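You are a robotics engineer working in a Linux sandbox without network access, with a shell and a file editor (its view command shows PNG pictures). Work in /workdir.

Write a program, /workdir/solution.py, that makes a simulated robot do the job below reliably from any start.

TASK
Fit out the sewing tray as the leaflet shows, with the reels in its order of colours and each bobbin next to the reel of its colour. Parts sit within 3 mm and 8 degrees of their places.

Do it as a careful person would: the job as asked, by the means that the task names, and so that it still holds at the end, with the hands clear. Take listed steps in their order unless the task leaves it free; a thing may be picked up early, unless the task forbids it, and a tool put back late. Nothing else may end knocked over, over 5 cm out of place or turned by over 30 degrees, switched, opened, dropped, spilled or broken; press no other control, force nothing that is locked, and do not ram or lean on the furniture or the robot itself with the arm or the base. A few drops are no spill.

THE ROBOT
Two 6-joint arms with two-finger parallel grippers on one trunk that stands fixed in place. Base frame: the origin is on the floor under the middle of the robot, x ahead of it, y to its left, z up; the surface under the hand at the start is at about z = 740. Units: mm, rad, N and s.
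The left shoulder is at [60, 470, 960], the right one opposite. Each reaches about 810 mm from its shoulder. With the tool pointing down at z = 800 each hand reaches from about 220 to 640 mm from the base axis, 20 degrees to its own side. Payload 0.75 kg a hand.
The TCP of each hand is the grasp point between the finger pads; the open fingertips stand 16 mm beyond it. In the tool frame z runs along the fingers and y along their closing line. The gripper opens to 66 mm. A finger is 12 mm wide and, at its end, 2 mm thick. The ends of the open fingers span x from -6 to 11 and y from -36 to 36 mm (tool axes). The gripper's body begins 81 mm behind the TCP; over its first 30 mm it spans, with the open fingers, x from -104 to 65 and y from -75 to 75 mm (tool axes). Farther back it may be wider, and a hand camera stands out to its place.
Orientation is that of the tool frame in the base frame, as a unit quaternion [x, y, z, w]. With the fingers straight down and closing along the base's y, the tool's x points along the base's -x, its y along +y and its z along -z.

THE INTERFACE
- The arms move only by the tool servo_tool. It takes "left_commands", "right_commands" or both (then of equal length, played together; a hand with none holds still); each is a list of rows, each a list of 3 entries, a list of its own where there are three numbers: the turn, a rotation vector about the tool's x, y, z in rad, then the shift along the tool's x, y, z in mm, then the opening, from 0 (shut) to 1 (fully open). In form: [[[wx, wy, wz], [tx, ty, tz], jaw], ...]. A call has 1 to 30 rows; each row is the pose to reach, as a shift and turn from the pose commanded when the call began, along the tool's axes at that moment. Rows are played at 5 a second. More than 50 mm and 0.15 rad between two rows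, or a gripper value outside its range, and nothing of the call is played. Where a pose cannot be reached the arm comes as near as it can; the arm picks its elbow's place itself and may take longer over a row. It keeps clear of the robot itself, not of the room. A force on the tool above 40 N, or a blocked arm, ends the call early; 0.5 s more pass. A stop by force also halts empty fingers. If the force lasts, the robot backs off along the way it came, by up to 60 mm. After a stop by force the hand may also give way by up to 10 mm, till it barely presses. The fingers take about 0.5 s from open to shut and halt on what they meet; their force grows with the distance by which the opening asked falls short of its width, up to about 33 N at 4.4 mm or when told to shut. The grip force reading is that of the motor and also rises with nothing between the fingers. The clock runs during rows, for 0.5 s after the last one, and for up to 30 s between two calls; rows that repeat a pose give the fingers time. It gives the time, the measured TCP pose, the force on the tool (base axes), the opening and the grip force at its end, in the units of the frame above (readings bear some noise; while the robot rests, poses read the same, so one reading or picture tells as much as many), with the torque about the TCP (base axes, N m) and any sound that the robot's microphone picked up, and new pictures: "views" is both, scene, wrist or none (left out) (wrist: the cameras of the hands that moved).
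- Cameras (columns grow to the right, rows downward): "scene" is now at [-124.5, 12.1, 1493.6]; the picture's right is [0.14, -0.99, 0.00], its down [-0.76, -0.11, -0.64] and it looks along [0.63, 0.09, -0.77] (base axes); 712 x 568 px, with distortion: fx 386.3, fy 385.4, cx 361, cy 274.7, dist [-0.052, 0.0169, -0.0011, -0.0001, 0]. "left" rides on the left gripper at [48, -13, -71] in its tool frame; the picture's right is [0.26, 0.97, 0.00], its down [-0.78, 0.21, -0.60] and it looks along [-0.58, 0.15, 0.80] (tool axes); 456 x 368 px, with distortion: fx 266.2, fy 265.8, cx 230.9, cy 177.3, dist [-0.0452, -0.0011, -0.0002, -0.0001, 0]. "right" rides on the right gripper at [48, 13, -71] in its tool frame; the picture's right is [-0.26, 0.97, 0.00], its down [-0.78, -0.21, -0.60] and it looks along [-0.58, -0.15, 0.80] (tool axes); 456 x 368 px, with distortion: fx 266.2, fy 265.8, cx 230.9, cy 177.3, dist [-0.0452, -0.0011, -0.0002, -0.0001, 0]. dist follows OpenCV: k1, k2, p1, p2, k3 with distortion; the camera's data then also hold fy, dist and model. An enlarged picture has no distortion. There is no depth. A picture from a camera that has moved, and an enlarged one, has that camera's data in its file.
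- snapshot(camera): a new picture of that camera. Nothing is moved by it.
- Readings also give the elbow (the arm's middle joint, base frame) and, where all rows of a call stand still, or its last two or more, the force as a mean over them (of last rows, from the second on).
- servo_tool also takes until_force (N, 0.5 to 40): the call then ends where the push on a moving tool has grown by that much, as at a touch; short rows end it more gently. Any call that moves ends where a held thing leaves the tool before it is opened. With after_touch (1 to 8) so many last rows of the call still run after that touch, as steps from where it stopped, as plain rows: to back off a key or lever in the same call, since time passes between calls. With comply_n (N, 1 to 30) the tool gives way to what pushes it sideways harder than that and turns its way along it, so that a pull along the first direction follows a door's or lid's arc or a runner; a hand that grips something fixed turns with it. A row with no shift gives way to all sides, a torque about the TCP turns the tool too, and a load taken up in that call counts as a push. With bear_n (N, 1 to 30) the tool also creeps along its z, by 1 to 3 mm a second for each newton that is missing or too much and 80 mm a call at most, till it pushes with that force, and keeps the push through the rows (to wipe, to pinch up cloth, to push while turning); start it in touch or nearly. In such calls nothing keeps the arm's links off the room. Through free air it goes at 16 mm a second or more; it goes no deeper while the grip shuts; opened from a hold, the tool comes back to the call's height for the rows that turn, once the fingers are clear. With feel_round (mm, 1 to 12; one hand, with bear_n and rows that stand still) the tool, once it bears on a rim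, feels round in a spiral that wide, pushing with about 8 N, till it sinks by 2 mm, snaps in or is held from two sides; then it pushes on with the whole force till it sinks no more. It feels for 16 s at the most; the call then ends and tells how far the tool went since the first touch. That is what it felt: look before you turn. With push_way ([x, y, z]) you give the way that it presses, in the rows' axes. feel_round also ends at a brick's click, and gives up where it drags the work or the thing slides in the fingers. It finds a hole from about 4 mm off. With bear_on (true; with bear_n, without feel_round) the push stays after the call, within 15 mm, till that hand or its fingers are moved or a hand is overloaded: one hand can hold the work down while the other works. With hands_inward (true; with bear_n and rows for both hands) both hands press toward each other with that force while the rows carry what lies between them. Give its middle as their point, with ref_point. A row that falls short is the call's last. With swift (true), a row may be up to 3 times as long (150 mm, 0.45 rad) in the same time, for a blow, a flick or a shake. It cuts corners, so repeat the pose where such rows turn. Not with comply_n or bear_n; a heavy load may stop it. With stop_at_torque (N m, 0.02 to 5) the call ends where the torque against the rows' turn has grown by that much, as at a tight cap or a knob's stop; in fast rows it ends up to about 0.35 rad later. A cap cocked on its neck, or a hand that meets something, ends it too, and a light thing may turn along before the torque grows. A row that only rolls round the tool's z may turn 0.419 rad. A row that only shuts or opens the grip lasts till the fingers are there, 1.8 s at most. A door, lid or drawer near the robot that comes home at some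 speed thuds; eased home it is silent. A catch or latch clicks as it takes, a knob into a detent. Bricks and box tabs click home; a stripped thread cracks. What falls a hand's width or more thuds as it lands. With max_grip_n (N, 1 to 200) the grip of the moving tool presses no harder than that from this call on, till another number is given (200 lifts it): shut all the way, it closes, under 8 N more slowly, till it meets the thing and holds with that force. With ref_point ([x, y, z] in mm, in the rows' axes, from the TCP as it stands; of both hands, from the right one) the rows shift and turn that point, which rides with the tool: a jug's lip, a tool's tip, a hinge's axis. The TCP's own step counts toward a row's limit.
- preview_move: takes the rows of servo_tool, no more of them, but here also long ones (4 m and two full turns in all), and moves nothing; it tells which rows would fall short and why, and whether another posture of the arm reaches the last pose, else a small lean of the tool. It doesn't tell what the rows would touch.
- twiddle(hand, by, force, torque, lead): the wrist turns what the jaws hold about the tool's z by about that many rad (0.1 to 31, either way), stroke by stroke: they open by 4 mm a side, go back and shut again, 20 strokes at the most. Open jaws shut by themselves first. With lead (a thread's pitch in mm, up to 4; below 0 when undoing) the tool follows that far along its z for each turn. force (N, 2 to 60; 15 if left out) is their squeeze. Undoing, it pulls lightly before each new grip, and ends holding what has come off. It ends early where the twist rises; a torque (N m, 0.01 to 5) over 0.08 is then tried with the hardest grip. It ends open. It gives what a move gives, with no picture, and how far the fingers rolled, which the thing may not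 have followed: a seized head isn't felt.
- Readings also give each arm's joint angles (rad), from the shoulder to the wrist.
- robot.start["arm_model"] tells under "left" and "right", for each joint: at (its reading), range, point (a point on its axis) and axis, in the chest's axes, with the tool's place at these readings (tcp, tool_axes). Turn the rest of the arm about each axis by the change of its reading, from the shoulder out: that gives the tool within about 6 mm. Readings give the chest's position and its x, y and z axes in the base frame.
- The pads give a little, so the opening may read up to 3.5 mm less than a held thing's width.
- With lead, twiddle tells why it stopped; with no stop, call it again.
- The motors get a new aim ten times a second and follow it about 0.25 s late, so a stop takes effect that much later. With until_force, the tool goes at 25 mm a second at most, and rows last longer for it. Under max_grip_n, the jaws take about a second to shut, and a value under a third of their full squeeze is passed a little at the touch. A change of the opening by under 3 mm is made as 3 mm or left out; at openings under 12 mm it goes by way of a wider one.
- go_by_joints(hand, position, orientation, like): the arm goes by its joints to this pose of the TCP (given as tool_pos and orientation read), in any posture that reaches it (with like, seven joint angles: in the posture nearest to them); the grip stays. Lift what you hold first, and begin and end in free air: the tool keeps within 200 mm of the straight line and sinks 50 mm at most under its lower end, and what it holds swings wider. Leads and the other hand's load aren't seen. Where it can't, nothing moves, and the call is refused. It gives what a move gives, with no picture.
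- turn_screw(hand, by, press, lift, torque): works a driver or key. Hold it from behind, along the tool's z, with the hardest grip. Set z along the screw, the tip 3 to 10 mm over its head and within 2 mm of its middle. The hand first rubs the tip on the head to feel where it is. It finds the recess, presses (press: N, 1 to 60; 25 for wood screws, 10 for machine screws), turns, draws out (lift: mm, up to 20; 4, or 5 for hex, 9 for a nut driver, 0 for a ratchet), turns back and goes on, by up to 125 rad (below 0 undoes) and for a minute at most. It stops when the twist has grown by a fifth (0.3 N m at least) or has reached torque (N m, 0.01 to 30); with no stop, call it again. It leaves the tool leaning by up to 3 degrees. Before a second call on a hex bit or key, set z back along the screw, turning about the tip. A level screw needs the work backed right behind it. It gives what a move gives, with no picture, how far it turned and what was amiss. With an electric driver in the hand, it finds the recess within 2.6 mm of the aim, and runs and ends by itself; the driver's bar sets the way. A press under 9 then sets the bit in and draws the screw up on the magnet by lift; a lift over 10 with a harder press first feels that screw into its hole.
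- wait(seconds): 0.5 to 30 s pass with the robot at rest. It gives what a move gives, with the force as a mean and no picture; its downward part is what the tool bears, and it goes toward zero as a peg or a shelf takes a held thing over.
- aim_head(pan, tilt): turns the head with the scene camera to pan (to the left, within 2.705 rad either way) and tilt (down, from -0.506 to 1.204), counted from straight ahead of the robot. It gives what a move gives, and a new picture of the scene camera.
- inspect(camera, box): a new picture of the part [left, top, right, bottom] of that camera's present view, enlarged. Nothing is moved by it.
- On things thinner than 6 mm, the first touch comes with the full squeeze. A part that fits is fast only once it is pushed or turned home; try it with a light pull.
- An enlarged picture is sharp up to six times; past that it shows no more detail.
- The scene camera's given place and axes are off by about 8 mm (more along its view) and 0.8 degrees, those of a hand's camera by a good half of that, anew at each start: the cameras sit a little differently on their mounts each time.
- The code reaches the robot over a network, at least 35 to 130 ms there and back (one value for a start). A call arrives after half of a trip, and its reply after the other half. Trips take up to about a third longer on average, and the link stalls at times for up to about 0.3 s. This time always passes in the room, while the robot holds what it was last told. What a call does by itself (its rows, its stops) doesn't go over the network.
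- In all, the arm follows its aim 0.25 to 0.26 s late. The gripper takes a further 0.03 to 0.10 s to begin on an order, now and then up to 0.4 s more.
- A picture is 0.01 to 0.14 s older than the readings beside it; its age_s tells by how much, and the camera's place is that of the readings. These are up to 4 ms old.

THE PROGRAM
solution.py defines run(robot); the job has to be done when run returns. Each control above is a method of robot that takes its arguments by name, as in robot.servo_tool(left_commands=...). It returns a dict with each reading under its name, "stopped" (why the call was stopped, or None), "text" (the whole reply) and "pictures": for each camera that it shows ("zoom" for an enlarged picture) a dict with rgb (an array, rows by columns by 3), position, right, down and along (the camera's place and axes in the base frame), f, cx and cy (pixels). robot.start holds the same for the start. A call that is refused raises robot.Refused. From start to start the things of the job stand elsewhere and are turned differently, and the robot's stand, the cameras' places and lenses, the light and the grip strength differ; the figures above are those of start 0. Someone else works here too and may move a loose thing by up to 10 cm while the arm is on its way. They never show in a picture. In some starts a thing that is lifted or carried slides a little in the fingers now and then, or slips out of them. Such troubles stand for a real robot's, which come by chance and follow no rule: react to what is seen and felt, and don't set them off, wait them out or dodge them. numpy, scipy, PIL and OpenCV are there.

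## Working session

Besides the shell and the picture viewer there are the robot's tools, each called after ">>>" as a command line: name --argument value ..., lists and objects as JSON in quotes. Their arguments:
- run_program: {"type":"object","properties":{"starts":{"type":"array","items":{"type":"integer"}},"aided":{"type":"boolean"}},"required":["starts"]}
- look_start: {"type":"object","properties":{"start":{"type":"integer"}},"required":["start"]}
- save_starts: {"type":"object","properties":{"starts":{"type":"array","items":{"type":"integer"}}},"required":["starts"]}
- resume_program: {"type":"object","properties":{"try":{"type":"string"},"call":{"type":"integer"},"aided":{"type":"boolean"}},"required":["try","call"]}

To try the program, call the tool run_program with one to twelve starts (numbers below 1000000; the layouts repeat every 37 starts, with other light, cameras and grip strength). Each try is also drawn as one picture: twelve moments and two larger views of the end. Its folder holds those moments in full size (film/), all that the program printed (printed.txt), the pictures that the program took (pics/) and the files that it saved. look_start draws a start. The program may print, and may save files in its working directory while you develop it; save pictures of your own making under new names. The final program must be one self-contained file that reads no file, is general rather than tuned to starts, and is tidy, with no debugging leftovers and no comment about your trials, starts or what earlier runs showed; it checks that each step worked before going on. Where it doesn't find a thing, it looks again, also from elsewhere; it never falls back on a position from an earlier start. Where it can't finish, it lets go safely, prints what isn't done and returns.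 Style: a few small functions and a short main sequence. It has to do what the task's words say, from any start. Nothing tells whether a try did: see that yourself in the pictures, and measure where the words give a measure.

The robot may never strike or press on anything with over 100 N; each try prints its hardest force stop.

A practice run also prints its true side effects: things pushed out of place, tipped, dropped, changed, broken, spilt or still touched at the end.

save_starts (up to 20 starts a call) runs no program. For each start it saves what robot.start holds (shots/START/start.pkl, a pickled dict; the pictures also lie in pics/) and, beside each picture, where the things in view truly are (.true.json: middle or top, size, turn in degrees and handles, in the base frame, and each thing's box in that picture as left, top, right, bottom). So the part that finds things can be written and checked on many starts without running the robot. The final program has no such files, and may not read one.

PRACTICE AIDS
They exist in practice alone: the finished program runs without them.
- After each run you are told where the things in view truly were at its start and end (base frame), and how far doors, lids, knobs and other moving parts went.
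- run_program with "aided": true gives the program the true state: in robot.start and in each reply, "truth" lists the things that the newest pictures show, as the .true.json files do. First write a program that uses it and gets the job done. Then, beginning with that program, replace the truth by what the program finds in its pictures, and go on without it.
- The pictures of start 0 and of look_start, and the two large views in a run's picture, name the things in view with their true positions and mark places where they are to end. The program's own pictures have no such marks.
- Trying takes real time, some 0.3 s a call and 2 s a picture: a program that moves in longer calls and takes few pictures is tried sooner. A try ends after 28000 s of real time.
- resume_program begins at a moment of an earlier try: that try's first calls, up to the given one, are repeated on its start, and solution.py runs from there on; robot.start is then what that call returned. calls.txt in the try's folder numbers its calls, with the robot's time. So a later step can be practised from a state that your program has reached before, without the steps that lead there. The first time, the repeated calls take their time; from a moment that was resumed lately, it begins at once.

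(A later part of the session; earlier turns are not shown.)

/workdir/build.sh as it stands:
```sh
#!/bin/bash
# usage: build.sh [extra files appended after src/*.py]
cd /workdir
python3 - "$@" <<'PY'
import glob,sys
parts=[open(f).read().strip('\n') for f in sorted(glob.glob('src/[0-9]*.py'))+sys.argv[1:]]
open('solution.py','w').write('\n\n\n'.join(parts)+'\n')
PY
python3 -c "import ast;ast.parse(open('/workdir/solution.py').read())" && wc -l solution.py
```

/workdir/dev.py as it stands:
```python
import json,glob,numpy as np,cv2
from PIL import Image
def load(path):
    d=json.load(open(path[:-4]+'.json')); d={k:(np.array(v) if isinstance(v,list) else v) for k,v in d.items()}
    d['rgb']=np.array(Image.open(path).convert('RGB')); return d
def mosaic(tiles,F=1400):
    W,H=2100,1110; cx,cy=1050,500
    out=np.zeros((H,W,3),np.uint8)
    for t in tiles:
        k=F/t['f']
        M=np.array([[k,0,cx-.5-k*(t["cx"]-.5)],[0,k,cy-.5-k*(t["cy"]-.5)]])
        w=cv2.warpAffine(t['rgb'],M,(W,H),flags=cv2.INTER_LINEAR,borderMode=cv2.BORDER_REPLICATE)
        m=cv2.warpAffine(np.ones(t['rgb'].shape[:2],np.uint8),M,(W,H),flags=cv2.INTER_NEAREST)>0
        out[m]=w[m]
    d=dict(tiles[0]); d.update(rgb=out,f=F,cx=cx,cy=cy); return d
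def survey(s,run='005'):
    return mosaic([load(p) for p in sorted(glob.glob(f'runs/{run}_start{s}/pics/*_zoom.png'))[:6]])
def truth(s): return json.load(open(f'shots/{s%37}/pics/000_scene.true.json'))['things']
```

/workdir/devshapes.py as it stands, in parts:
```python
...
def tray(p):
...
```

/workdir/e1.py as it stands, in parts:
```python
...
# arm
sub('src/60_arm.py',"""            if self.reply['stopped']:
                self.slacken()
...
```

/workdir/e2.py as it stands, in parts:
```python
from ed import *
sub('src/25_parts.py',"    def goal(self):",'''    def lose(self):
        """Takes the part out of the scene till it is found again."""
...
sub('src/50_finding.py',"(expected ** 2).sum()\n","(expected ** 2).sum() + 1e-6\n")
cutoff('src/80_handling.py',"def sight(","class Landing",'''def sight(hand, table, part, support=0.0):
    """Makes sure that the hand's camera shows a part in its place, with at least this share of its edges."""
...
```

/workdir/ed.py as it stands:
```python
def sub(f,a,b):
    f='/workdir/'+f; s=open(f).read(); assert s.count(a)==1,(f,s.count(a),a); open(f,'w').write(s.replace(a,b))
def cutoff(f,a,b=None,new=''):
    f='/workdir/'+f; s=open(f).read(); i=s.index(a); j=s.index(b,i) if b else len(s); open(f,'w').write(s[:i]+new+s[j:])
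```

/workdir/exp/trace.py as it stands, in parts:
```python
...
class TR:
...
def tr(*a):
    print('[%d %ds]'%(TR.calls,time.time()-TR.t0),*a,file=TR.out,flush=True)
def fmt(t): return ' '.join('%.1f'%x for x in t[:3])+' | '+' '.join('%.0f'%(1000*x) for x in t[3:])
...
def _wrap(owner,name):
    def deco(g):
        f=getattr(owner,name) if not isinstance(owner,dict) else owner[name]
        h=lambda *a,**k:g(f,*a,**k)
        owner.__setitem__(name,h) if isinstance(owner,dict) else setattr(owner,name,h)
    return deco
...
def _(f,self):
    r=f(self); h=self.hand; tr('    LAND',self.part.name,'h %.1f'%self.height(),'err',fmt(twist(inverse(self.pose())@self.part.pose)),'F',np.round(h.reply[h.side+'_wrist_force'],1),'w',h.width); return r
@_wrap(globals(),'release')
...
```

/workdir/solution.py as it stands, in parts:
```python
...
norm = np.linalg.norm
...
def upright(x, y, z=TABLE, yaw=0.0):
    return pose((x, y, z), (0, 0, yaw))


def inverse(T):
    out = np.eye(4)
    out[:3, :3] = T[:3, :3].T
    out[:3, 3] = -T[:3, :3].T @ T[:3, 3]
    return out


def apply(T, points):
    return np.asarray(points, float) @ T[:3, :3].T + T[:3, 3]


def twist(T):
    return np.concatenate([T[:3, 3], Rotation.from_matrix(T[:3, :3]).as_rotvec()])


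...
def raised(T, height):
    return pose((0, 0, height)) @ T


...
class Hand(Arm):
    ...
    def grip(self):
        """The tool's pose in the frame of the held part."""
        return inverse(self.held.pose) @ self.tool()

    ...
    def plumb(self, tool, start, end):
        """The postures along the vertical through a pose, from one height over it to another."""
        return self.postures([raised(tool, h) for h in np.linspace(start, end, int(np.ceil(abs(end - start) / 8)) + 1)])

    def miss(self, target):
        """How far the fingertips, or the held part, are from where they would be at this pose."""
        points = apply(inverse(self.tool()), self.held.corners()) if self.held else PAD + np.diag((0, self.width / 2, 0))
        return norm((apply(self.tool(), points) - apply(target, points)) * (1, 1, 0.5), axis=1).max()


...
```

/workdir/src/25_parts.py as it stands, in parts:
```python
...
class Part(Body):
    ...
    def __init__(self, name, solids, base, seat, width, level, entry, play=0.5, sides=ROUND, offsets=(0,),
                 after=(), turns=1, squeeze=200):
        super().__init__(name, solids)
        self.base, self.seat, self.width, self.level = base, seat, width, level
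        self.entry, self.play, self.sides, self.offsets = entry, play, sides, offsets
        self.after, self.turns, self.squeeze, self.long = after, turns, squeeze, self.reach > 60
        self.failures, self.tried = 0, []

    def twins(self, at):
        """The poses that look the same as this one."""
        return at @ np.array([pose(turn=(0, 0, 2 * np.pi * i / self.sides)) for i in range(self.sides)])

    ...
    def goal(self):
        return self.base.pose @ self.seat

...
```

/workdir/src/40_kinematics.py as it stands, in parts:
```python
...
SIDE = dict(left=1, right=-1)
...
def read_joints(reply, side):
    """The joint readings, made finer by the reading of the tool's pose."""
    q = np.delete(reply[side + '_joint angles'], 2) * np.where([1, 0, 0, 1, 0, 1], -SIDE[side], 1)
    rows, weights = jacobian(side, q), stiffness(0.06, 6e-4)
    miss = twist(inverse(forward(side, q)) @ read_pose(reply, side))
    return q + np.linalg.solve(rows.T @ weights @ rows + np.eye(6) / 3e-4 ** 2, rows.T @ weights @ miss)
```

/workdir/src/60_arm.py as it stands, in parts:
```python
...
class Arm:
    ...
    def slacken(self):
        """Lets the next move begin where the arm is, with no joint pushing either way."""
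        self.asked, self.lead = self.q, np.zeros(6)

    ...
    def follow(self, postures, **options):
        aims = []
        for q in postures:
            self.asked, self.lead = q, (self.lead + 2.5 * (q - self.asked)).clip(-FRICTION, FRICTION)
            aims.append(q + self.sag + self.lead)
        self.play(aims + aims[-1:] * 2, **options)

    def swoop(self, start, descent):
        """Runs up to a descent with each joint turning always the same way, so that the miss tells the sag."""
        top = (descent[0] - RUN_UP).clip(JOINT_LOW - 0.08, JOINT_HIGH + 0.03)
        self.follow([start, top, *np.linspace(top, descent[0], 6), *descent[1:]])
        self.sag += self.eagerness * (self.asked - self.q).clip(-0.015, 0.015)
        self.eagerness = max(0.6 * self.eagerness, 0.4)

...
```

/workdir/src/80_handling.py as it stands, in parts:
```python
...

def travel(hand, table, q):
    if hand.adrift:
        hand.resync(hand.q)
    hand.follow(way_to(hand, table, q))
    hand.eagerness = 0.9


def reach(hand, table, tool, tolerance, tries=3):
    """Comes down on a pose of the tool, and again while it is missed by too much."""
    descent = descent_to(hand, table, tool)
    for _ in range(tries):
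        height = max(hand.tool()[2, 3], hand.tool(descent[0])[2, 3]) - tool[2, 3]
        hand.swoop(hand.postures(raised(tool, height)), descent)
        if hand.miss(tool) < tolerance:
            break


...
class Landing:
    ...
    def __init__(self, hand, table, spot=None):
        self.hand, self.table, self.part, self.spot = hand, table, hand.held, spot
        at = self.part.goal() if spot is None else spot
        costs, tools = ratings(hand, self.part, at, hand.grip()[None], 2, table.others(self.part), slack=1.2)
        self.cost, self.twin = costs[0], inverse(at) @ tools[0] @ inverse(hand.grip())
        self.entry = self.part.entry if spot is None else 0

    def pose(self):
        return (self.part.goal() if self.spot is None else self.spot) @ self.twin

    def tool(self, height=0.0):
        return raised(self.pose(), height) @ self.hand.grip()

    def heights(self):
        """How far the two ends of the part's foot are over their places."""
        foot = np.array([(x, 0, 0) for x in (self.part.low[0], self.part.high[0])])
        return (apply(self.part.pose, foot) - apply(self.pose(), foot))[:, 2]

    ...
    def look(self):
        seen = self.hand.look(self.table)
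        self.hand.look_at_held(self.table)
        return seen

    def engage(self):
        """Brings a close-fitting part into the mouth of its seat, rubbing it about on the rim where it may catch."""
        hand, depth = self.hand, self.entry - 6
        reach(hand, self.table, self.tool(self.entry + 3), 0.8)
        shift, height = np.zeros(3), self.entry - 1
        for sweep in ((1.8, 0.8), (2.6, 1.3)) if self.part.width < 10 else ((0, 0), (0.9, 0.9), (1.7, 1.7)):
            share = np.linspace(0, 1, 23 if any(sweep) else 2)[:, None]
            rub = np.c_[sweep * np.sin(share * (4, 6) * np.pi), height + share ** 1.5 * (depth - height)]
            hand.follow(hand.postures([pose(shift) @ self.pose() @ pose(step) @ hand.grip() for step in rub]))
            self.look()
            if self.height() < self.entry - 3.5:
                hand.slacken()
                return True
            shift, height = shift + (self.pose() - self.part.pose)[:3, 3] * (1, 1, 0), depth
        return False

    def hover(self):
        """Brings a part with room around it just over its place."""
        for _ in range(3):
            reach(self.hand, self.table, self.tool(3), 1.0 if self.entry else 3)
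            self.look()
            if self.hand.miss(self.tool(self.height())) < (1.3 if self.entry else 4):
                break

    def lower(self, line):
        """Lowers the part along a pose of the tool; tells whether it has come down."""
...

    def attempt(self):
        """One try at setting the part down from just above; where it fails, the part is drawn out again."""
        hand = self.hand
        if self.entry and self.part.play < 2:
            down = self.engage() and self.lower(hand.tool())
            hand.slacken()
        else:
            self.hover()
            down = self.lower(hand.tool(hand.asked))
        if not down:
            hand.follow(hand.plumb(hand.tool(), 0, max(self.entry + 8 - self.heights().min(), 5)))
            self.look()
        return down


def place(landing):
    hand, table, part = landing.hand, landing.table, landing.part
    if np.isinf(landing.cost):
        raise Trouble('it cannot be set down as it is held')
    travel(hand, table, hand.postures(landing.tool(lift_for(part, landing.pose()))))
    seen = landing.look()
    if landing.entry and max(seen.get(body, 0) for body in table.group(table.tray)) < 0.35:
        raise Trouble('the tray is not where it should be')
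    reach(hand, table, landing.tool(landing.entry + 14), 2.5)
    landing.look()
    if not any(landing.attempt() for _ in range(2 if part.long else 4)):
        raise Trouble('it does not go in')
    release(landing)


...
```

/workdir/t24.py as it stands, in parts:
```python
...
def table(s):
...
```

View /workdir/v/a.png

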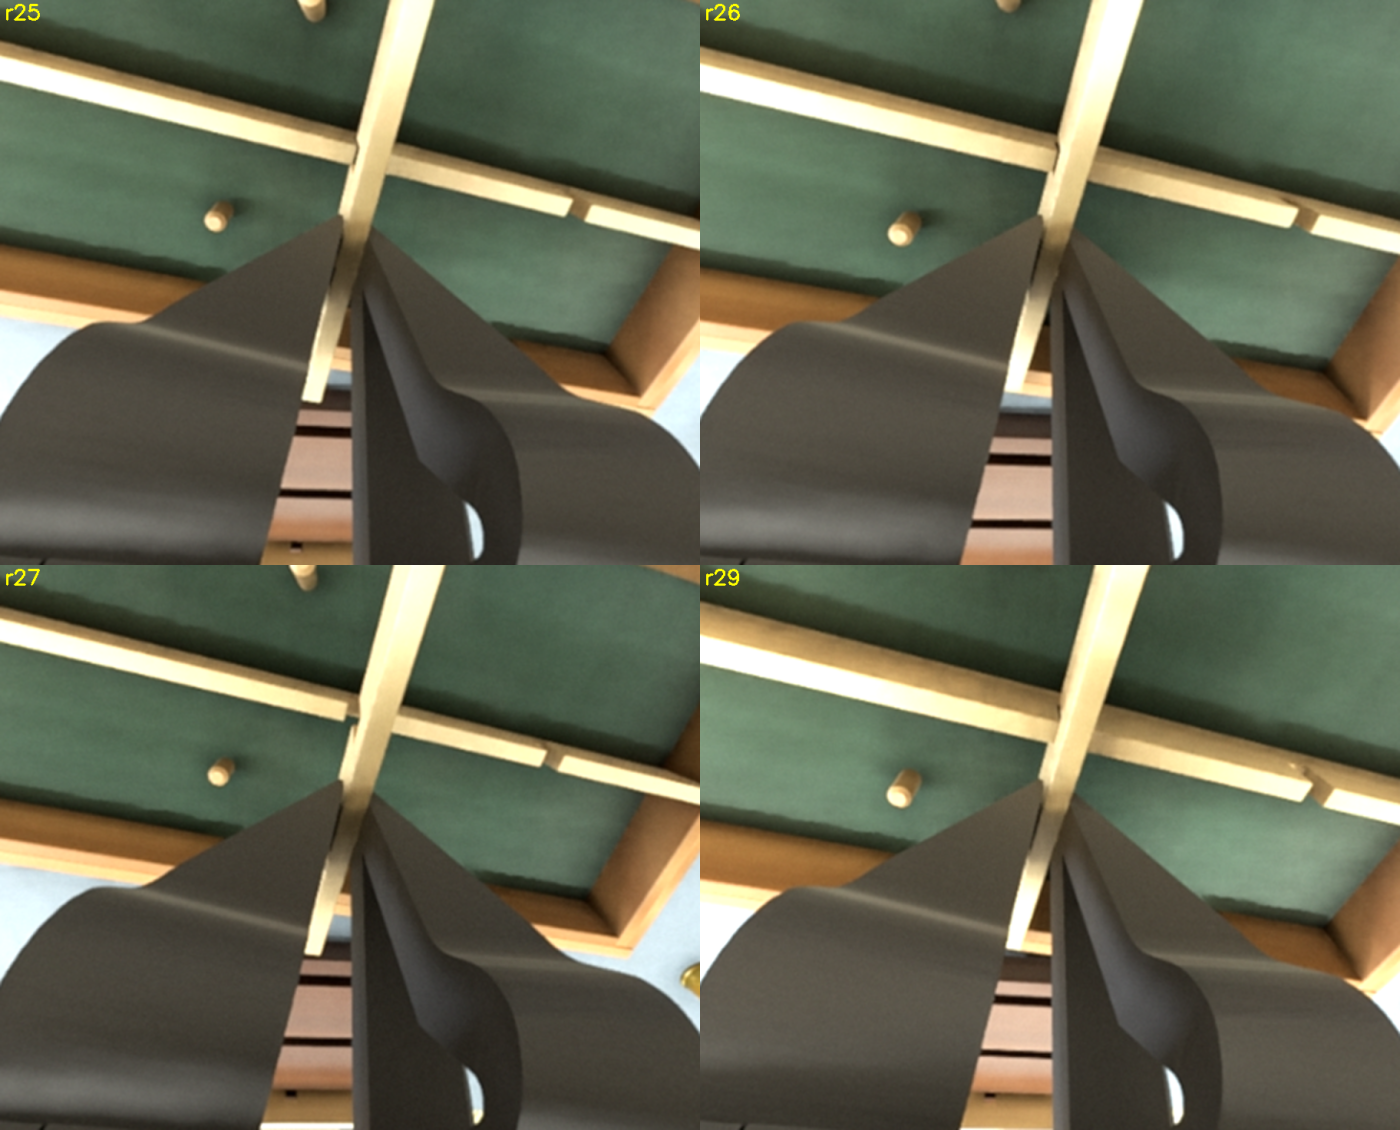

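```bash
cd /workdir && cp -r src old/src_c6
python3 - <<'E'
from ed import *
f='src/80_handling.py'
cutoff(f,'    def engage(self):','    def hover(self):','''    def true_up(self):
        """Rests a divider on the rim beside its slots, which levels it in the fingers and tells how it is held."""
        hand, part, beside = self.hand, self.part, self.pose() @ pose((0, 8, self.entry))
        line = beside @ self.first_grip
        reach(hand, self.table, raised(line, 16), 3)
        for start, depth in ((16, -7), (-7, -12), (-12, -17)):
            hand.follow(hand.plumb(line, start, depth)[1:])
            if hand.tool()[2, 3] - line[2, 3] > depth + 4:
                break
        hand.look(self.table)
        at = hand.tool() @ inverse(self.first_grip)
        part.pose = at @ pose((0, 0, beside[2, 3] - at[2, 3]), (0, at[2, 0], 0))
        hand.taken = part.local
        hand.slacken()
        hand.follow(hand.plumb(hand.tool(), 0, 16))

    def engage(self, shift):
        """Lines a close-fitting part up just over its seat and lets it into the mouth; tells whether it went in."""
        hand = self.hand
        for _ in range(3):
            reach(hand, self.table, self.tool(self.entry + 2.5, shift), self.part.tolerance, 8)
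            self.look()
            if hand.miss(self.tool(self.entry + 2.5, shift)) < 1.5 * self.part.tolerance:
                break
        hand.follow(hand.plumb(hand.tool(hand.asked), 0, -8.5)[1:])
        self.look()
        hand.slacken()
        return self.height() < self.entry - 3.5

''')
sub(f,'''    def tool(self, height=0.0):
        return raised(self.pose(), height) @ self.hand.grip()
''','''    def tool(self, height=0.0, shift=(0, 0)):
        return self.pose() @ pose((*shift, height)) @ self.hand.grip()
''')
sub(f,'''        self.entry = self.part.entry if spot is None else 0
''','''        self.entry, self.first_grip = self.part.entry if spot is None else 0, hand.grip()
''')
cutoff(f,'    def attempt(self):','def place(landing):','''    def attempt(self, shift):
        """One try at setting the part down from just above; where it fails, the part is drawn out again."""
        hand = self.hand
        if self.entry and self.part.width < 10:
            self.true_up()
        if self.entry and self.part.play < 2:
            down = self.engage(shift) and self.lower(hand.tool())
            hand.slacken()
        else:
            self.hover()
            down = self.lower(hand.tool(hand.asked))
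        if not down:
            hand.follow(hand.plumb(hand.tool(), 0, max(self.entry + 16 - self.heights().min(), 5)))
            self.look()
        return down


''')
sub(f,"if not any(landing.attempt() for _ in range(2 if part.long else 4)):","if not any(landing.attempt(part.tolerance * shift) for shift in DITHER):")
sub(f,'''def travel(hand, table, q):''','''DITHER = np.array([(0, 0), (0, 0), (1, 0), (-1, 0), (0, 1), (0, -1), (2, 0), (-2, 0)])


def travel(hand, table, q):''')
sub(f,'''    for _ in range(tries):
        height = max''','''    for tried in range(tries):
        height = max''')
sub(f,"if hand.miss(tool) < tolerance:","if hand.miss(tool) < tolerance * (1 + 0.06 * tried):")
sub('src/25_parts.py',"self.failures, self.tried = 0, []","self.tolerance, self.failures, self.tried = 0.55 if width < 10 else 0.85, 0, []")
sub('src/60_arm.py',"max(0.6 * self.eagerness, 0.4)","max(0.6 * self.eagerness, 0.3)")
E
cat >> exp/trace.py <<'E'
def _true(l):
    if not TR.truth: return ''
    T=[t for t in TR.truth if t['name']=='sewing tray']
    if not T: return ''
    T=upright(*T[0]['centre'][:2],740,np.radians(T[0]['yaw'])); want=(inverse(l.table.tray.pose)@l.part.pose)[:3,3]
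    o=[(apply(inverse(T),t['centre']),t['tilt']) for t in TR.truth if t['name'].split()[-1]==l.part.name.split()[-1]]
    if not o: return ''
    c,t=min(o,key=lambda x:norm(x[0][:2]-want[:2]))
    return 'TRUE %s tilt %d'%((c-(l.part.goal()@l.part.twins(np.eye(4))[0]@pose(l.part.middle))[:3,3]*0-apply(inverse(l.table.tray.pose)@l.part.goal(),l.part.middle)).round(1),t)
@_wrap(Landing,'true_up')
def _(f,self):
    g=self.hand.grip(); f(self); tr('    TRUEUP change',fmt(twist(g@inverse(self.hand.grip()))),'total',fmt(twist(self.first_grip@inverse(self.hand.grip()))),_true(self))
@_wrap(Landing,'attempt')
def _(f,self,shift):
    tr('    ATTEMPT',self.part.name,shift); r=f(self,shift); tr('    RESULT',self.part.name,r,_true(self)); return r
E
sed -i "s/'F',np.round(h.reply\[h.side+'_wrist_force'\],1),'w',h.width); return r/'F',np.round(h.reply[h.side+'_wrist_force']).astype(int),_true(self)); return r/" exp/trace.py
cat > exp/div.py <<'E'
TR.stop=lambda part:'divider' not in part.name
E
./build.sh exp/trace.py exp/div.py && python3 -c "import solution" && tail -3 solution.py
```

```text
1870 solution.py


TR.stop=lambda part:'divider' not in part.name
```

```bash
cd /workdir && python3 - <<'E'
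from ed import *
sub('src/80_handling.py',"return self.pose() @ pose((*shift, height)) @ self.hand.grip()","return raised(self.pose(), height) @ pose((*shift, 0)) @ self.hand.grip()")
E
./build.sh exp/trace.py exp/div.py
```

```text
1870 solution.py
```

>>> run_program --starts '[0,3,11,21]' --aided true

```text
start 0: the program ran to its end; ended at 259 s after 130 calls; force stops 0; side effects: none; picture: runs/020_start0/film.png
truly, at the start (base frame, mm): sewing tray middle [480.0, 100.0, 761.0], turned -91.0 degrees; long divider middle [364.0, 67.0, 757.0], turned -84.0 degrees; short divider middle [284.0, 59.0, 757.0], turned -84.0 degrees; short divider middle [324.0, 63.0, 757.0], turned -84.0 degrees; bobbin rail middle [346.0, 525.0, 761.0], turned -167.0 degrees; cotton reel middle [410.0, 390.0, 761.0], turned 17.0 degrees; wound bobbin middle [308.0, 262.0, 746.0], turned 93.0 degrees; cotton reel middle [620.0, 275.0, 761.0], turned -129.0 degrees; wound bobbin middle [587.0, 490.0, 746.0], turned -151.0 degrees; cotton reel middle [538.0, 439.0, 761.0], turned 149.0 degrees; wound bobbin middle [555.0, 307.0, 746.0], turned -76.0 degrees; cotton reel middle [616.0, 222.0, 761.0], turned -99.0 degrees; wound bobbin middle [376.0, 294.0, 746.0], turned 25.0 degrees; cotton reel middle [520.0, 359.0, 761.0], turned 148.0 degrees; wound bobbin middle [269.0, 333.0, 746.0], turned 115.0 degrees; pincushion middle [300.0, -249.0, 765.0], turned 45.0 degrees
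truly, at the end (base frame, mm): sewing tray middle [480.0, 101.0, 761.0], turned -91.0 degrees; long divider middle [480.0, 101.0, 760.0], turned -91.0 degrees; short divider middle [478.0, 13.0, 760.0], turned 179.0 degrees; short divider middle [480.0, 73.0, 760.0], turned -1.0 degrees; bobbin rail middle [346.0, 525.0, 761.0], turned -167.0 degrees; cotton reel middle [410.0, 390.0, 761.0], turned 17.0 degrees; wound bobbin middle [308.0, 262.0, 746.0], turned 93.0 degrees; wound bobbin middle [376.0, 294.0, 746.0], turned 25.0 degrees; wound bobbin middle [269.0, 333.0, 746.0], turned 115.0 degrees; pincushion middle [300.0, -249.0, 765.0], turned 45.0 degrees; button canister middle [593.0, -337.0, 764.0], turned 167.0 degrees; ribbon roll middle [719.0, -159.0, 761.0], turned 169.0 degrees; tool block middle [421.0, -201.0, 765.0], turned 25.0 degrees; brass thimble middle [386.0, -137.0, 751.0], turned 66.0 degrees; needle case middle [506.0, -125.0, 771.0], turned -92.0 degrees; divider rest middle [324.0, 63.0, 746.0], turned -84.0 degrees

start 3: the program ran to its end; ended at 5473 s after 2730 calls; force stops 0; side effects: none; picture: runs/020_start3/film.png
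truly, at the start (base frame, mm): sewing tray middle [600.0, -62.0, 761.0], turned -86.0 degrees; long divider middle [444.0, 15.0, 757.0], turned -80.0 degrees; short divider middle [365.0, 1.0, 757.0], turned -80.0 degrees; short divider middle [405.0, 8.0, 757.0], turned -80.0 degrees; bobbin rail middle [347.0, 175.0, 761.0], turned -115.0 degrees; cotton reel middle [554.0, 294.0, 761.0], turned 84.0 degrees; wound bobbin middle [446.0, 214.0, 746.0], turned 39.0 degrees; cotton reel middle [622.0, 146.0, 761.0], turned -146.0 degrees; wound bobbin middle [436.0, 384.0, 746.0], turned -153.0 degrees; cotton reel middle [730.0, 255.0, 761.0], turned -151.0 degrees; wound bobbin middle [579.0, 203.0, 746.0], turned -75.0 degrees; cotton reel middle [657.0, 215.0, 761.0], turned 77.0 degrees; wound bobbin middle [551.0, 140.0, 746.0], turned 112.0 degrees; cotton reel middle [601.0, 284.0, 761.0], turned -93.0 degrees; wound bobbin middle [349.0, 297.0, 746.0], turned 136.0 degrees; pincushion middle [500.0, -303.0, 765.0], turned -56.0 degrees
truly, at the end (base frame, mm): sewing tray middle [625.0, -51.0, 761.0], turned -81.0 degrees; long divider middle [638.0, -51.0, 763.0], turned -67.0 degrees; short divider middle [322.0, -179.0, 752.0], turned -31.0 degrees; short divider middle [325.0, -324.0, 752.0], turned 90.0 degrees; bobbin rail middle [347.0, 175.0, 761.0], turned -115.0 degrees; cotton reel middle [554.0, 294.0, 761.0], turned 84.0 degrees; wound bobbin middle [446.0, 214.0, 746.0], turned 39.0 degrees; cotton reel middle [622.0, 146.0, 761.0], turned -146.0 degrees; wound bobbin middle [436.0, 384.0, 746.0], turned -153.0 degrees; cotton reel middle [730.0, 255.0, 761.0], turned -151.0 degrees; wound bobbin middle [579.0, 203.0, 746.0], turned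 -75.0 degrees; cotton reel middle [657.0, 215.0, 761.0], turned 77.0 degrees; wound bobbin middle [551.0, 140.0, 746.0], turned 112.0 degrees; cotton reel middle [601.0, 284.0, 761.0], turned -93.0 degrees; wound bobbin middle [349.0, 297.0, 746.0], turned 136.0 degrees; pincushion middle [500.0, -303.0, 765.0], turned -56.0 degrees
long divider: it does not go in
short divider: it does not go in
short divider: it does not go in
short divider: it does not go in
short divider: it does not go in
short divider: it does not go in
short divider: it does not go in
short divider: it does not go in
short divider: it does not go in
short divider: it does not go in
short divider: it does not go in
long divider: no grip reaches it
long divider: no grip reaches it
long divider: no grip reaches it
long divider: no grip reaches it
long divider: no grip reaches it

start 11: the program ran to its end; ended at 474 s after 222 calls; force stops 0; side effects: none; picture: runs/020_start11/film.png
truly, at the start (base frame, mm): sewing tray middle [530.0, -68.0, 761.0], turned 108.0 degrees; long divider middle [384.0, 30.0, 757.0], turned -85.0 degrees; short divider middle [304.0, 22.0, 757.0], turned -85.0 degrees; short divider middle [344.0, 26.0, 757.0], turned -85.0 degrees; bobbin rail middle [482.0, 387.0, 761.0], turned 177.0 degrees; cotton reel middle [553.0, 312.0, 761.0], turned 45.0 degrees; wound bobbin middle [302.0, 155.0, 746.0], turned -109.0 degrees; cotton reel middle [591.0, 161.0, 761.0], turned 42.0 degrees; wound bobbin middle [540.0, 257.0, 746.0], turned 113.0 degrees; cotton reel middle [680.0, 357.0, 761.0], turned 159.0 degrees; wound bobbin middle [459.0, 277.0, 746.0], turned 81.0 degrees; cotton reel middle [520.0, 203.0, 761.0], turned 106.0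 degrees; wound bobbin middle [446.0, 166.0, 746.0], turned 114.0 degrees; cotton reel middle [633.0, 224.0, 761.0], turned 58.0 degrees; wound bobbin middle [488.0, 157.0, 746.0], turned 109.0 degrees; pincushion middle [359.0, -451.0, 765.0], turned -155.0 degrees
truly, at the end (base frame, mm): sewing tray middle [572.0, -142.0, 761.0], turned 107.0 degrees; long divider middle [572.0, -142.0, 760.0], turned 107.0 degrees; short divider middle [546.0, -59.0, 760.0], turned -163.0 degrees; short divider middle [564.0, -116.0, 760.0], turned -163.0 degrees; bobbin rail middle [482.0, 387.0, 761.0], turned 177.0 degrees; cotton reel middle [553.0, 312.0, 761.0], turned 45.0 degrees; wound bobbin middle [302.0, 155.0, 746.0], turned -109.0 degrees; cotton reel middle [591.0, 161.0, 761.0], turned 42.0 degrees; wound bobbin middle [540.0, 257.0, 746.0], turned 113.0 degrees; cotton reel middle [680.0, 357.0, 761.0], turned 159.0 degrees; wound bobbin middle [459.0, 277.0, 746.0], turned 81.0 degrees; cotton reel middle [520.0, 203.0, 761.0], turned 106.0 degrees; wound bobbin middle [446.0, 166.0, 746.0], turned 114.0 degrees; cotton reel middle [633.0, 224.0, 761.0], turned 58.0 degrees; wound bobbin middle [488.0, 157.0, 746.0], turned 109.0 degrees; pincushion middle [359.0, -451.0, 765.0], turned -155.0 degrees
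long divider: the tray is not where it should be

start 21: the program ran to its end; ended at 1020 s after 516 calls; force stops 0; side effects: none; picture: runs/020_start21/film.png
truly, at the start (base frame, mm): sewing tray middle [599.0, -44.0, 761.0], turned -76.0 degrees; long divider middle [425.0, -61.0, 757.0], turned -79.0 degrees; short divider middle [346.0, -76.0, 757.0], turned -79.0 degrees; short divider middle [386.0, -68.0, 757.0], turned -79.0 degrees; bobbin rail middle [328.0, 279.0, 761.0], turned -95.0 degrees; cotton reel middle [477.0, 328.0, 761.0], turned 103.0 degrees; wound bobbin middle [432.0, 125.0, 746.0], turned -180.0 degrees; cotton reel middle [497.0, 175.0, 761.0], turned -151.0 degrees; wound bobbin middle [562.0, 341.0, 746.0], turned -62.0 degrees; cotton reel middle [723.0, 303.0, 761.0], turned -29.0 degrees; wound bobbin middle [521.0, 226.0, 746.0], turned -10.0 degrees; cotton reel middle [600.0, 193.0, 761.0], turned 62.0 degrees; wound bobbin middle [557.0, 148.0, 746.0], turned 86.0 degrees; cotton reel middle [631.0, 254.0, 761.0], turned 110.0 degrees; wound bobbin middle [435.0, 166.0, 746.0], turned -79.0 degrees; pincushion middle [677.0, -308.0, 765.0], turned 103.0 degrees
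truly, at the end (base frame, mm): sewing tray middle [596.0, -66.0, 761.0], turned -78.0 degrees; long divider middle [590.0, -59.0, 772.0], turned -78.0 degrees; short divider middle [347.0, -76.0, 757.0], turned -78.0 degrees; short divider middle [386.0, -68.0, 757.0], turned -78.0 degrees; bobbin rail middle [328.0, 279.0, 761.0], turned -95.0 degrees; cotton reel middle [477.0, 328.0, 761.0], turned 103.0 degrees; wound bobbin middle [432.0, 125.0, 746.0], turned -180.0 degrees; cotton reel middle [497.0, 175.0, 761.0], turned -151.0 degrees; wound bobbin middle [562.0, 341.0, 746.0], turned -62.0 degrees; cotton reel middle [723.0, 303.0, 761.0], turned -29.0 degrees; wound bobbin middle [521.0, 226.0, 746.0], turned -10.0 degrees; cotton reel middle [600.0, 193.0, 761.0], turned 62.0 degrees; wound bobbin middle [557.0, 148.0, 746.0], turned 86.0 degrees; cotton reel middle [631.0, 254.0, 761.0], turned 110.0 degrees; wound bobbin middle [435.0, 166.0, 746.0], turned -79.0 degrees; pincushion middle [677.0, -308.0, 765.0], turned 103.0 degrees
long divider: it does not go in
long divider: it slipped out of the fingers
long divider: no grip reaches it
long divider: no grip reaches it
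long divider: no grip reaches it
long divider: no grip reaches it
```

```bash
cd /workdir && grep -v "  look\|  held" runs/020_start21/trace.txt | sed 's/long divider/LD/; s/  */ /g' | cut -c1-140 | head -75
```

```text
[9 8s] survey 1
[29 59s] PLAN LD left tilt -40 cost 0.1 grip [-75. 0. 18.58] from [434.71 -58.5 745. ] 
[33 65s] reach 1 miss 1.3 0.8 0.7 1.3 | -4 2 4 run-in 0 w 18.6
[35 66s] reach 1 miss 1.3 -1.0 -0.7 -0.9 | 3 -2 3 run-in 0 w 18.6
[42 74s] LAND LD h 74.9 err 2.1 2.1 74.1 | 14 -5 8 F [-7 5 1] TRUE [ 1.5 1.7 76.6] tilt 1
[44 78s] reach 2 miss 1.5 -1.0 -0.7 1.4 | -2 0 -2 run-in 0 w 3.9
[45 78s] LAND LD h 39.0 err 0.6 -1.3 38.9 | -3 1 1 F [ 2 -1 1] TRUE [ 0.7 -1.2 41.6] tilt 1
[45 78s] ATTEMPT LD [0. 0.]
[46 80s] reach 1 miss 2.5 -0.1 -0.6 -1.7 | -9 -2 3 run-in 0 w 3.9
[49 83s] TRUEUP change 0.0 -0.1 0.6 | -1 4 -2 total -0.0 -0.0 0.5 | 0 5 0 TRUE [ 1. 12.1 31.6] tilt 0
[57 98s] reach 8 miss 2.1 0.7 -0.3 1.9 | 3 5 -2 run-in 0 w 3.9
[58 98s] LAND LD h 29.0 err 0.7 1.4 28.4 | 4 -4 8 F [ 2 -1 0] TRUE [ 0.2 1. 29.6] tilt 1
[66 114s] reach 8 miss 3.0 -1.8 0.3 -1.2 | -4 -3 2 run-in 0 w 3.9
[67 115s] LAND LD h 25.1 err -1.0 -1.7 24.7 | -2 3 -4 F [-2 1 0] TRUE [-1.5 -1.7 25.6] tilt 0
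[75 131s] reach 8 miss 2.0 -0.4 1.2 -1.6 | -4 -6 -4 run-in 0 w 3.9
[76 132s] LAND LD h 25.0 err -1.2 0.0 24.0 | -8 6 1 F [-4 3 2] TRUE [-1.2 -0.7 20.6] tilt 1
[78 133s] LAND LD h 19.6 err 0.1 0.3 19.2 | -5 -2 -2 F [-3 1 3] TRUE [-0.2 -1. 15.6] tilt 1
[80 136s] LAND LD h 5.3 err 1.0 0.8 4.4 | -0 -6 -3 F [-5 4 2] TRUE [1.2 0.7 1.6] tilt 0
[82 138s] LAND LD h 6.0 err 2.0 1.2 4.6 | 11 -9 2 F [-2 2 2] TRUE [1.2 0.7 1.6] tilt 1
[84 141s] LAND LD h 5.0 err 1.7 1.0 3.2 | 7 -11 0 F [-9 6 4] TRUE [-0. 0. 0.6] tilt 0
[86 143s] LAND LD h 33.6 err -0.5 0.9 33.4 | -5 -1 1 F [ 4 -2 -2] TRUE [-1. 0.2 30.6] tilt 0
[86 143s] RESULT LD False TRUE [-1. 0.2 30.6] tilt 0
[86 143s] ATTEMPT LD [0. 0.]
[87 146s] reach 1 miss 2.0 0.7 -0.3 -2.6 | -7 -4 2 run-in 0 w 3.9
[90 149s] TRUEUP change 0.1 0.0 -2.6 | 5 5 3 total -0.0 -0.0 -2.4 | 0 11 0 TRUE [-0.2 12.4 35.6] tilt 1
[98 166s] reach 8 miss 1.3 0.5 1.1 -0.5 | -1 -1 1 run-in 0 w 3.9
[99 166s] LAND LD h 25.7 err -1.2 0.4 25.4 | -1 2 3 F [ 0 -1 0] TRUE [-1.9 0.4 22.6] tilt 3
[103 175s] reach 4 miss 0.6 -0.2 -0.2 0.8 | -1 -1 1 run-in 0 w 3.9
[104 175s] LAND LD h 27.4 err 0.0 -0.4 27.2 | 1 1 -0 F [ 1 -1 2] TRUE [-0. 0. 27.6] tilt 0
[106 177s] LAND LD h 22.1 err 0.5 1.4 21.3 | 3 -5 7 F [-2 1 2] TRUE [ 0.2 1. 22.6] tilt 1
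[108 179s] LAND LD h 30.4 err -1.2 -0.2 29.6 | -5 6 4 F [ 0 0 -2] TRUE [-1. 0.2 31.6] tilt 1
[108 179s] RESULT LD False TRUE [-1. 0.2 31.6] tilt 1
[108 179s] ATTEMPT LD [0.55 0. ]
[109 181s] reach 1 miss 2.5 1.2 1.3 -2.3 | -0 -1 -3 run-in 0 w 3.9
[112 184s] TRUEUP change 0.0 0.2 0.1 | -1 0 2 total -0.0 -0.0 -2.2 | 0 11 0 TRUE [ 1.2 13.1 32.6] tilt 0
[120 201s] reach 8 miss 1.7 0.6 0.3 0.8 | -0 3 -5 run-in 0 w 3.9
[121 202s] LAND LD h 27.9 err 1.2 2.7 27.4 | -4 -4 -2 F [ 2 -1 6] TRUE [ 0.5 1.9 23.6] tilt 1
[125 212s] reach 4 miss 0.5 -0.3 -0.1 0.0 | -0 1 -2 run-in 0 w 4.0
[126 213s] LAND LD h 26.6 err -0.3 1.7 26.4 | -1 -2 6 F [ 1 -1 2] TRUE [-1.9 0.4 23.6] tilt 0
[134 231s] reach 8 miss 0.9 -0.4 -0.2 0.6 | -3 1 -1 run-in 0 w 3.9
[135 232s] LAND LD h 27.0 err 0.4 3.8 26.8 | 3 1 15 F [0 0 1] TRUE [-8.4 3.8 17.6] tilt 6
[137 234s] LAND LD h 24.7 err 4.1 5.4 13.5 | 0 76 21 F [-2 2 4] TRUE [-8. 5.8 12.6] tilt 5
[139 237s] LAND LD h 58.3 err 3.9 6.1 46.6 | -1 79 25 F [ 1 0 -3] TRUE [-7.8 6.8 46.6] tilt 5
[139 237s] RESULT LD False TRUE [-7.8 6.8 46.6] tilt 5
[139 237s] ATTEMPT LD [-0.55 0. ]
[141 241s] reach 2 miss 1.2 0.5 -0.8 0.7 | -5 0 0 run-in 0 w 3.9
[144 244s] TRUEUP change -4.1 0.2 10.6 | 7 -85 3 total -0.0 -0.0 0.1 | 0 6 -0 TRUE [-6.5 12.6 20.6] tilt 5
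[152 260s] reach 8 miss 2.9 -0.9 -0.1 -0.7 | -6 1 6 run-in 0 w 3.9
[153 261s] LAND LD h 25.4 err -3.1 1.1 18.6 | -8 45 -1 F [0 0 1] TRUE [-9. 0.9 14.6] tilt 5
[161 279s] reach 8 miss 3.3 -1.1 -0.6 -1.3 | -4 -1 8 run-in 0 w 3.9
[162 279s] LAND LD h 25.3 err -2.9 0.4 25.0 | 0 2 0 F [2 1 2] TRUE [-8.2 -0.3 18.6] tilt 4
[170 297s] reach 8 miss 2.7 -1.1 -1.4 0.5 | -1 4 5 run-in 0 w 3.9
[171 298s] LAND LD h 27.7 err -1.8 -0.3 27.3 | 2 -3 -1 F [ 1 -2 2] TRUE [-7.3 -0.5 21.6] tilt 3
[173 300s] LAND LD h 20.5 err -0.7 2.4 20.2 | 0 -2 6 F [-8 5 3] TRUE [-6.8 1.5 12.6] tilt 5
[175 303s] LAND LD h 33.9 err -2.2 1.7 33.7 | -2 1 6 F [ 7 -4 -4] TRUE [-7.8 1.7 26.6] tilt 5
[175 303s] RESULT LD False TRUE [-7.8 1.7 26.6] tilt 5
[175 303s] ATTEMPT LD [0. 0.55]
[178 311s] reach 3 miss 8.8 -2.7 -5.3 -0.7 | -11 -3 12 run-in 0 w 4.0
[181 315s] TRUEUP change -3.3 -0.4 6.5 | 8 -42 -1 total -0.0 -0.0 -0.2 | 0 10 0 TRUE [-2.1 4.5 22.6] tilt 5
[189 335s] reach 8 miss 4.4 -1.8 -3.2 0.3 | -4 2 2 run-in 0 w 3.9
[190 335s] LAND LD h 26.4 err 5.3 0.4 19.9 | -5 44 3 F [ 2 -2 1] TRUE [-7.1 0.5 16.6] tilt 4
[198 352s] reach 8 miss 3.8 -0.9 -2.6 -0.1 | -4 1 5 run-in 0 w 3.9
[199 353s] LAND LD h 26.5 err 2.3 1.0 26.4 | 0 -1 3 F [1 0 1] TRUE [-13.1 0.7 21.6] tilt 3
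[207 367s] reach 8 miss 1.3 -0.4 -0.8 -0.6 | -0 -0 3 run-in 0 w 3.9
[208 368s] LAND LD h 26.1 err 0.7 0.9 26.0 | 2 -0 1 F [2 0 1] TRUE [-15.1 1.2 20.6] tilt 4
[210 370s] LAND LD h 22.0 err 1.2 2.9 21.5 | 2 -4 11 F [-4 4 3] TRUE [-14.7 3.1 15.6] tilt 4
[212 372s] LAND LD h 35.3 err 0.1 3.1 35.3 | 5 -0 13 F [ 8 -4 -4] TRUE [-15.9 2.3 29.6] tilt 4
[212 372s] RESULT LD False TRUE [-15.9 2.3 29.6] tilt 4
[212 372s] ATTEMPT LD [ 0. -0.55]
[213 375s] reach 1 miss 0.9 0.5 -0.4 0.1 | -2 -1 5 run-in 0 w 3.9
[216 378s] TRUEUP change -3.3 -0.4 7.4 | 7 -50 -2 total -0.0 -0.0 0.2 | 0 7 -0 TRUE [-15. 11.4 23.6] tilt 5
[224 393s] reach 8 miss 2.5 -1.3 0.6 0.1 | -3 0 5 run-in 0 w 3.9
[225 393s] LAND LD h 27.3 err 1.1 -0.0 20.8 | -5 44 1 F [-1 1 2] TRUE [-14.3 -0. 16.6] tilt 5
[226 395s] reach 1 miss 0.4 0.1 -0.2 -0.4 | 0 1 2 run-in 0 w 3.9
[227 396s] LAND LD h 26.0 err 0.2 0.2 25.9 | -1 -0 2 F [0 0 1] TRUE [-15.3 0.2 19.6] tilt 3
```

```bash
cd /workdir && export OMP_NUM_THREADS=1 && cat > t51.py <<'E'
from core import *
import sys
run,a,b=sys.argv[1],int(sys.argv[2]),int(sys.argv[3])
L=pickle.load(open(f'runs/{run}/calls.pkl','rb'))
prev=None
for i in range(a,b+1):
    name,k,r=L[i-1]
    side=next((s for s in SIDE if s+'_commands' in k),None)
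    if not side: print(i,name); continue
    q=read_joints(r,side); c=k[side+'_commands']
    print(i,len(c),'q',(q*1000).round(0).astype(int),'last',np.round(c[-1][1],1),(np.array(c[-1][0])*1000).round(0),'pos',r[side+'_tool_pos'],'t %.1f'%r['clock'])
E
python3 t51.py 020_start21 48 80; python3 lk.py 020_start21 $(grep -n "^\[\(58\|76\|80\|104\) .*  look" runs/020_start21/trace.txt | awk '{print $4}')
```

```text
48 snapshot
49 5 q [ -569  1180   613  -541   941 -2101] last [ 30.2  -6.  -31.8] [20. 23. 13.] pos [585.5, 35.1, 792.4] t 122.0
50 12 q [ -577  1118   752  -588   866 -2039] last [-29.1  16.5  25.9] [-29. -25. -16.] pos [574.1, 34.4, 789.8] t 125.0
51 11 q [ -579  1130   723  -579   883 -2051] last [-0.4  0.2  0.6] [-1. -1. -0.] pos [575.0, 32.2, 791.3] t 127.8
52 11 q [ -577  1127   738  -586   873 -2040] last [-0.5 -0.   0.2] [ 1.  1. -0.] pos [574.8, 34.0, 788.8] t 130.6
53 11 q [ -579  1126   740  -582   874 -2048] last [-0.4  0.4  0.3] [-1. -1. -1.] pos [573.5, 33.5, 787.9] t 133.4
54 11 q [ -578  1133   734  -585   874 -2042] last [-0.3 -0.   0.1] [-0.  0. -0.] pos [574.4, 33.4, 786.2] t 136.2
55 11 q [ -578  1122   740  -583   877 -2046] last [ 0.   0.2 -0.4] [ 0. -0. -1.] pos [574.0, 33.7, 790.8] t 139.0
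56 11 q [ -578  1134   723  -579   881 -2046] last [-0.8  0.2  0.7] [-0. -1. -1.] pos [575.2, 33.2, 788.4] t 141.8
57 11 q [ -579  1121   752  -588   863 -2042] last [ 0.3  0.1 -0.4] [ 1.  1. -1.] pos [574.0, 33.6, 788.7] t 144.6
58 snapshot
59 11 q [ -576  1124   749  -590   876 -2035] last [-0.6  0.3  0.3] [-5. -1.  3.] pos [572.5, 35.2, 786.8] t 147.7
60 11 q [ -576  1124   747  -592   874 -2035] last [ 0.3 -0.2  0.1] [ 1.  0. -0.] pos [573.5, 34.6, 788.1] t 150.5
61 11 q [ -579  1126   744  -588   873 -2042] last [-0.1  0.1  0.3] [ 0. -1.  0.] pos [572.5, 33.2, 787.1] t 153.3
62 11 q [ -575  1131   737  -586   878 -2037] last [-0.2 -0.3 -0.2] [-0. -0.  1.] pos [574.1, 35.2, 786.0] t 156.1
63 11 q [ -578  1115   768  -595   858 -2030] last [ 0.4  0.3 -0.1] [ 0.  1. -1.] pos [572.3, 34.5, 787.2] t 158.9
64 11 q [ -575  1128   745  -586   874 -2037] last [-0.9  0.2  0.7] [-3. -3. -1.] pos [574.1, 35.9, 785.5] t 161.8
65 11 q [ -579  1128   735  -581   883 -2049] last [ 0.6  0.3 -0.1] [-0.  1.  0.] pos [572.8, 33.4, 788.4] t 164.6
66 11 q [ -578  1124   752  -590   874 -2033] last [-0.4 -0.2  0.2] [1. 1. 0.] pos [571.4, 34.5, 785.8] t 167.4
67 snapshot
68 11 q [ -579  1127   744  -590   876 -2037] last [ 0.8 -0.2 -0.2] [ 1.  1. -0.] pos [572.1, 32.9, 787.1] t 170.5
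69 11 q [ -577  1127   745  -588   871 -2040] last [-0.1 -0.3 -0.2] [ 1. -0. -0.] pos [573.5, 34.5, 786.0] t 173.3
70 11 q [ -578  1134   733  -581   878 -2047] last [ 0.4  0.2 -0.2] [-1. -0.  1.] pos [573.8, 34.3, 785.3] t 176.1
71 11 q [ -580  1127   730  -583   883 -2046] last [ 0.4  0.2 -0.5] [-0.  1.  1.] pos [573.3, 32.1, 790.5] t 178.9
72 11 q [ -578  1128   752  -593   862 -2033] last [-1.   0.   0.4] [ 0. -1. -1.] pos [573.1, 34.0, 784.0] t 181.7
73 11 q [ -576  1132   728  -586   887 -2042] last [ 0.7  0.  -0.8] [-1. -1.  1.] pos [574.0, 33.8, 788.3] t 184.5
74 11 q [ -579  1123   740  -590   876 -2035] last [-0.2  0.3  0.2] [ 1. -0. -0.] pos [573.1, 32.1, 790.8] t 187.3
75 11 q [ -577  1129   740  -583   881 -2046] last [-1.  -0.   0.5] [-0. -2. -2.] pos [572.8, 35.2, 785.6] t 190.1
76 snapshot
77 4 q [ -577  1141   740  -595   866 -2030] last [-1.6 -0.9  5.2] [4. 8. 4.] pos [573.3, 34.0, 780.0] t 191.8
78 snapshot
79 5 q [ -577  1177   719  -606   848 -2012] last [-6.6 -1.3 13.4] [ 5. 11.  6.] pos [574.8, 33.0, 765.1] t 193.7
80 snapshot
```

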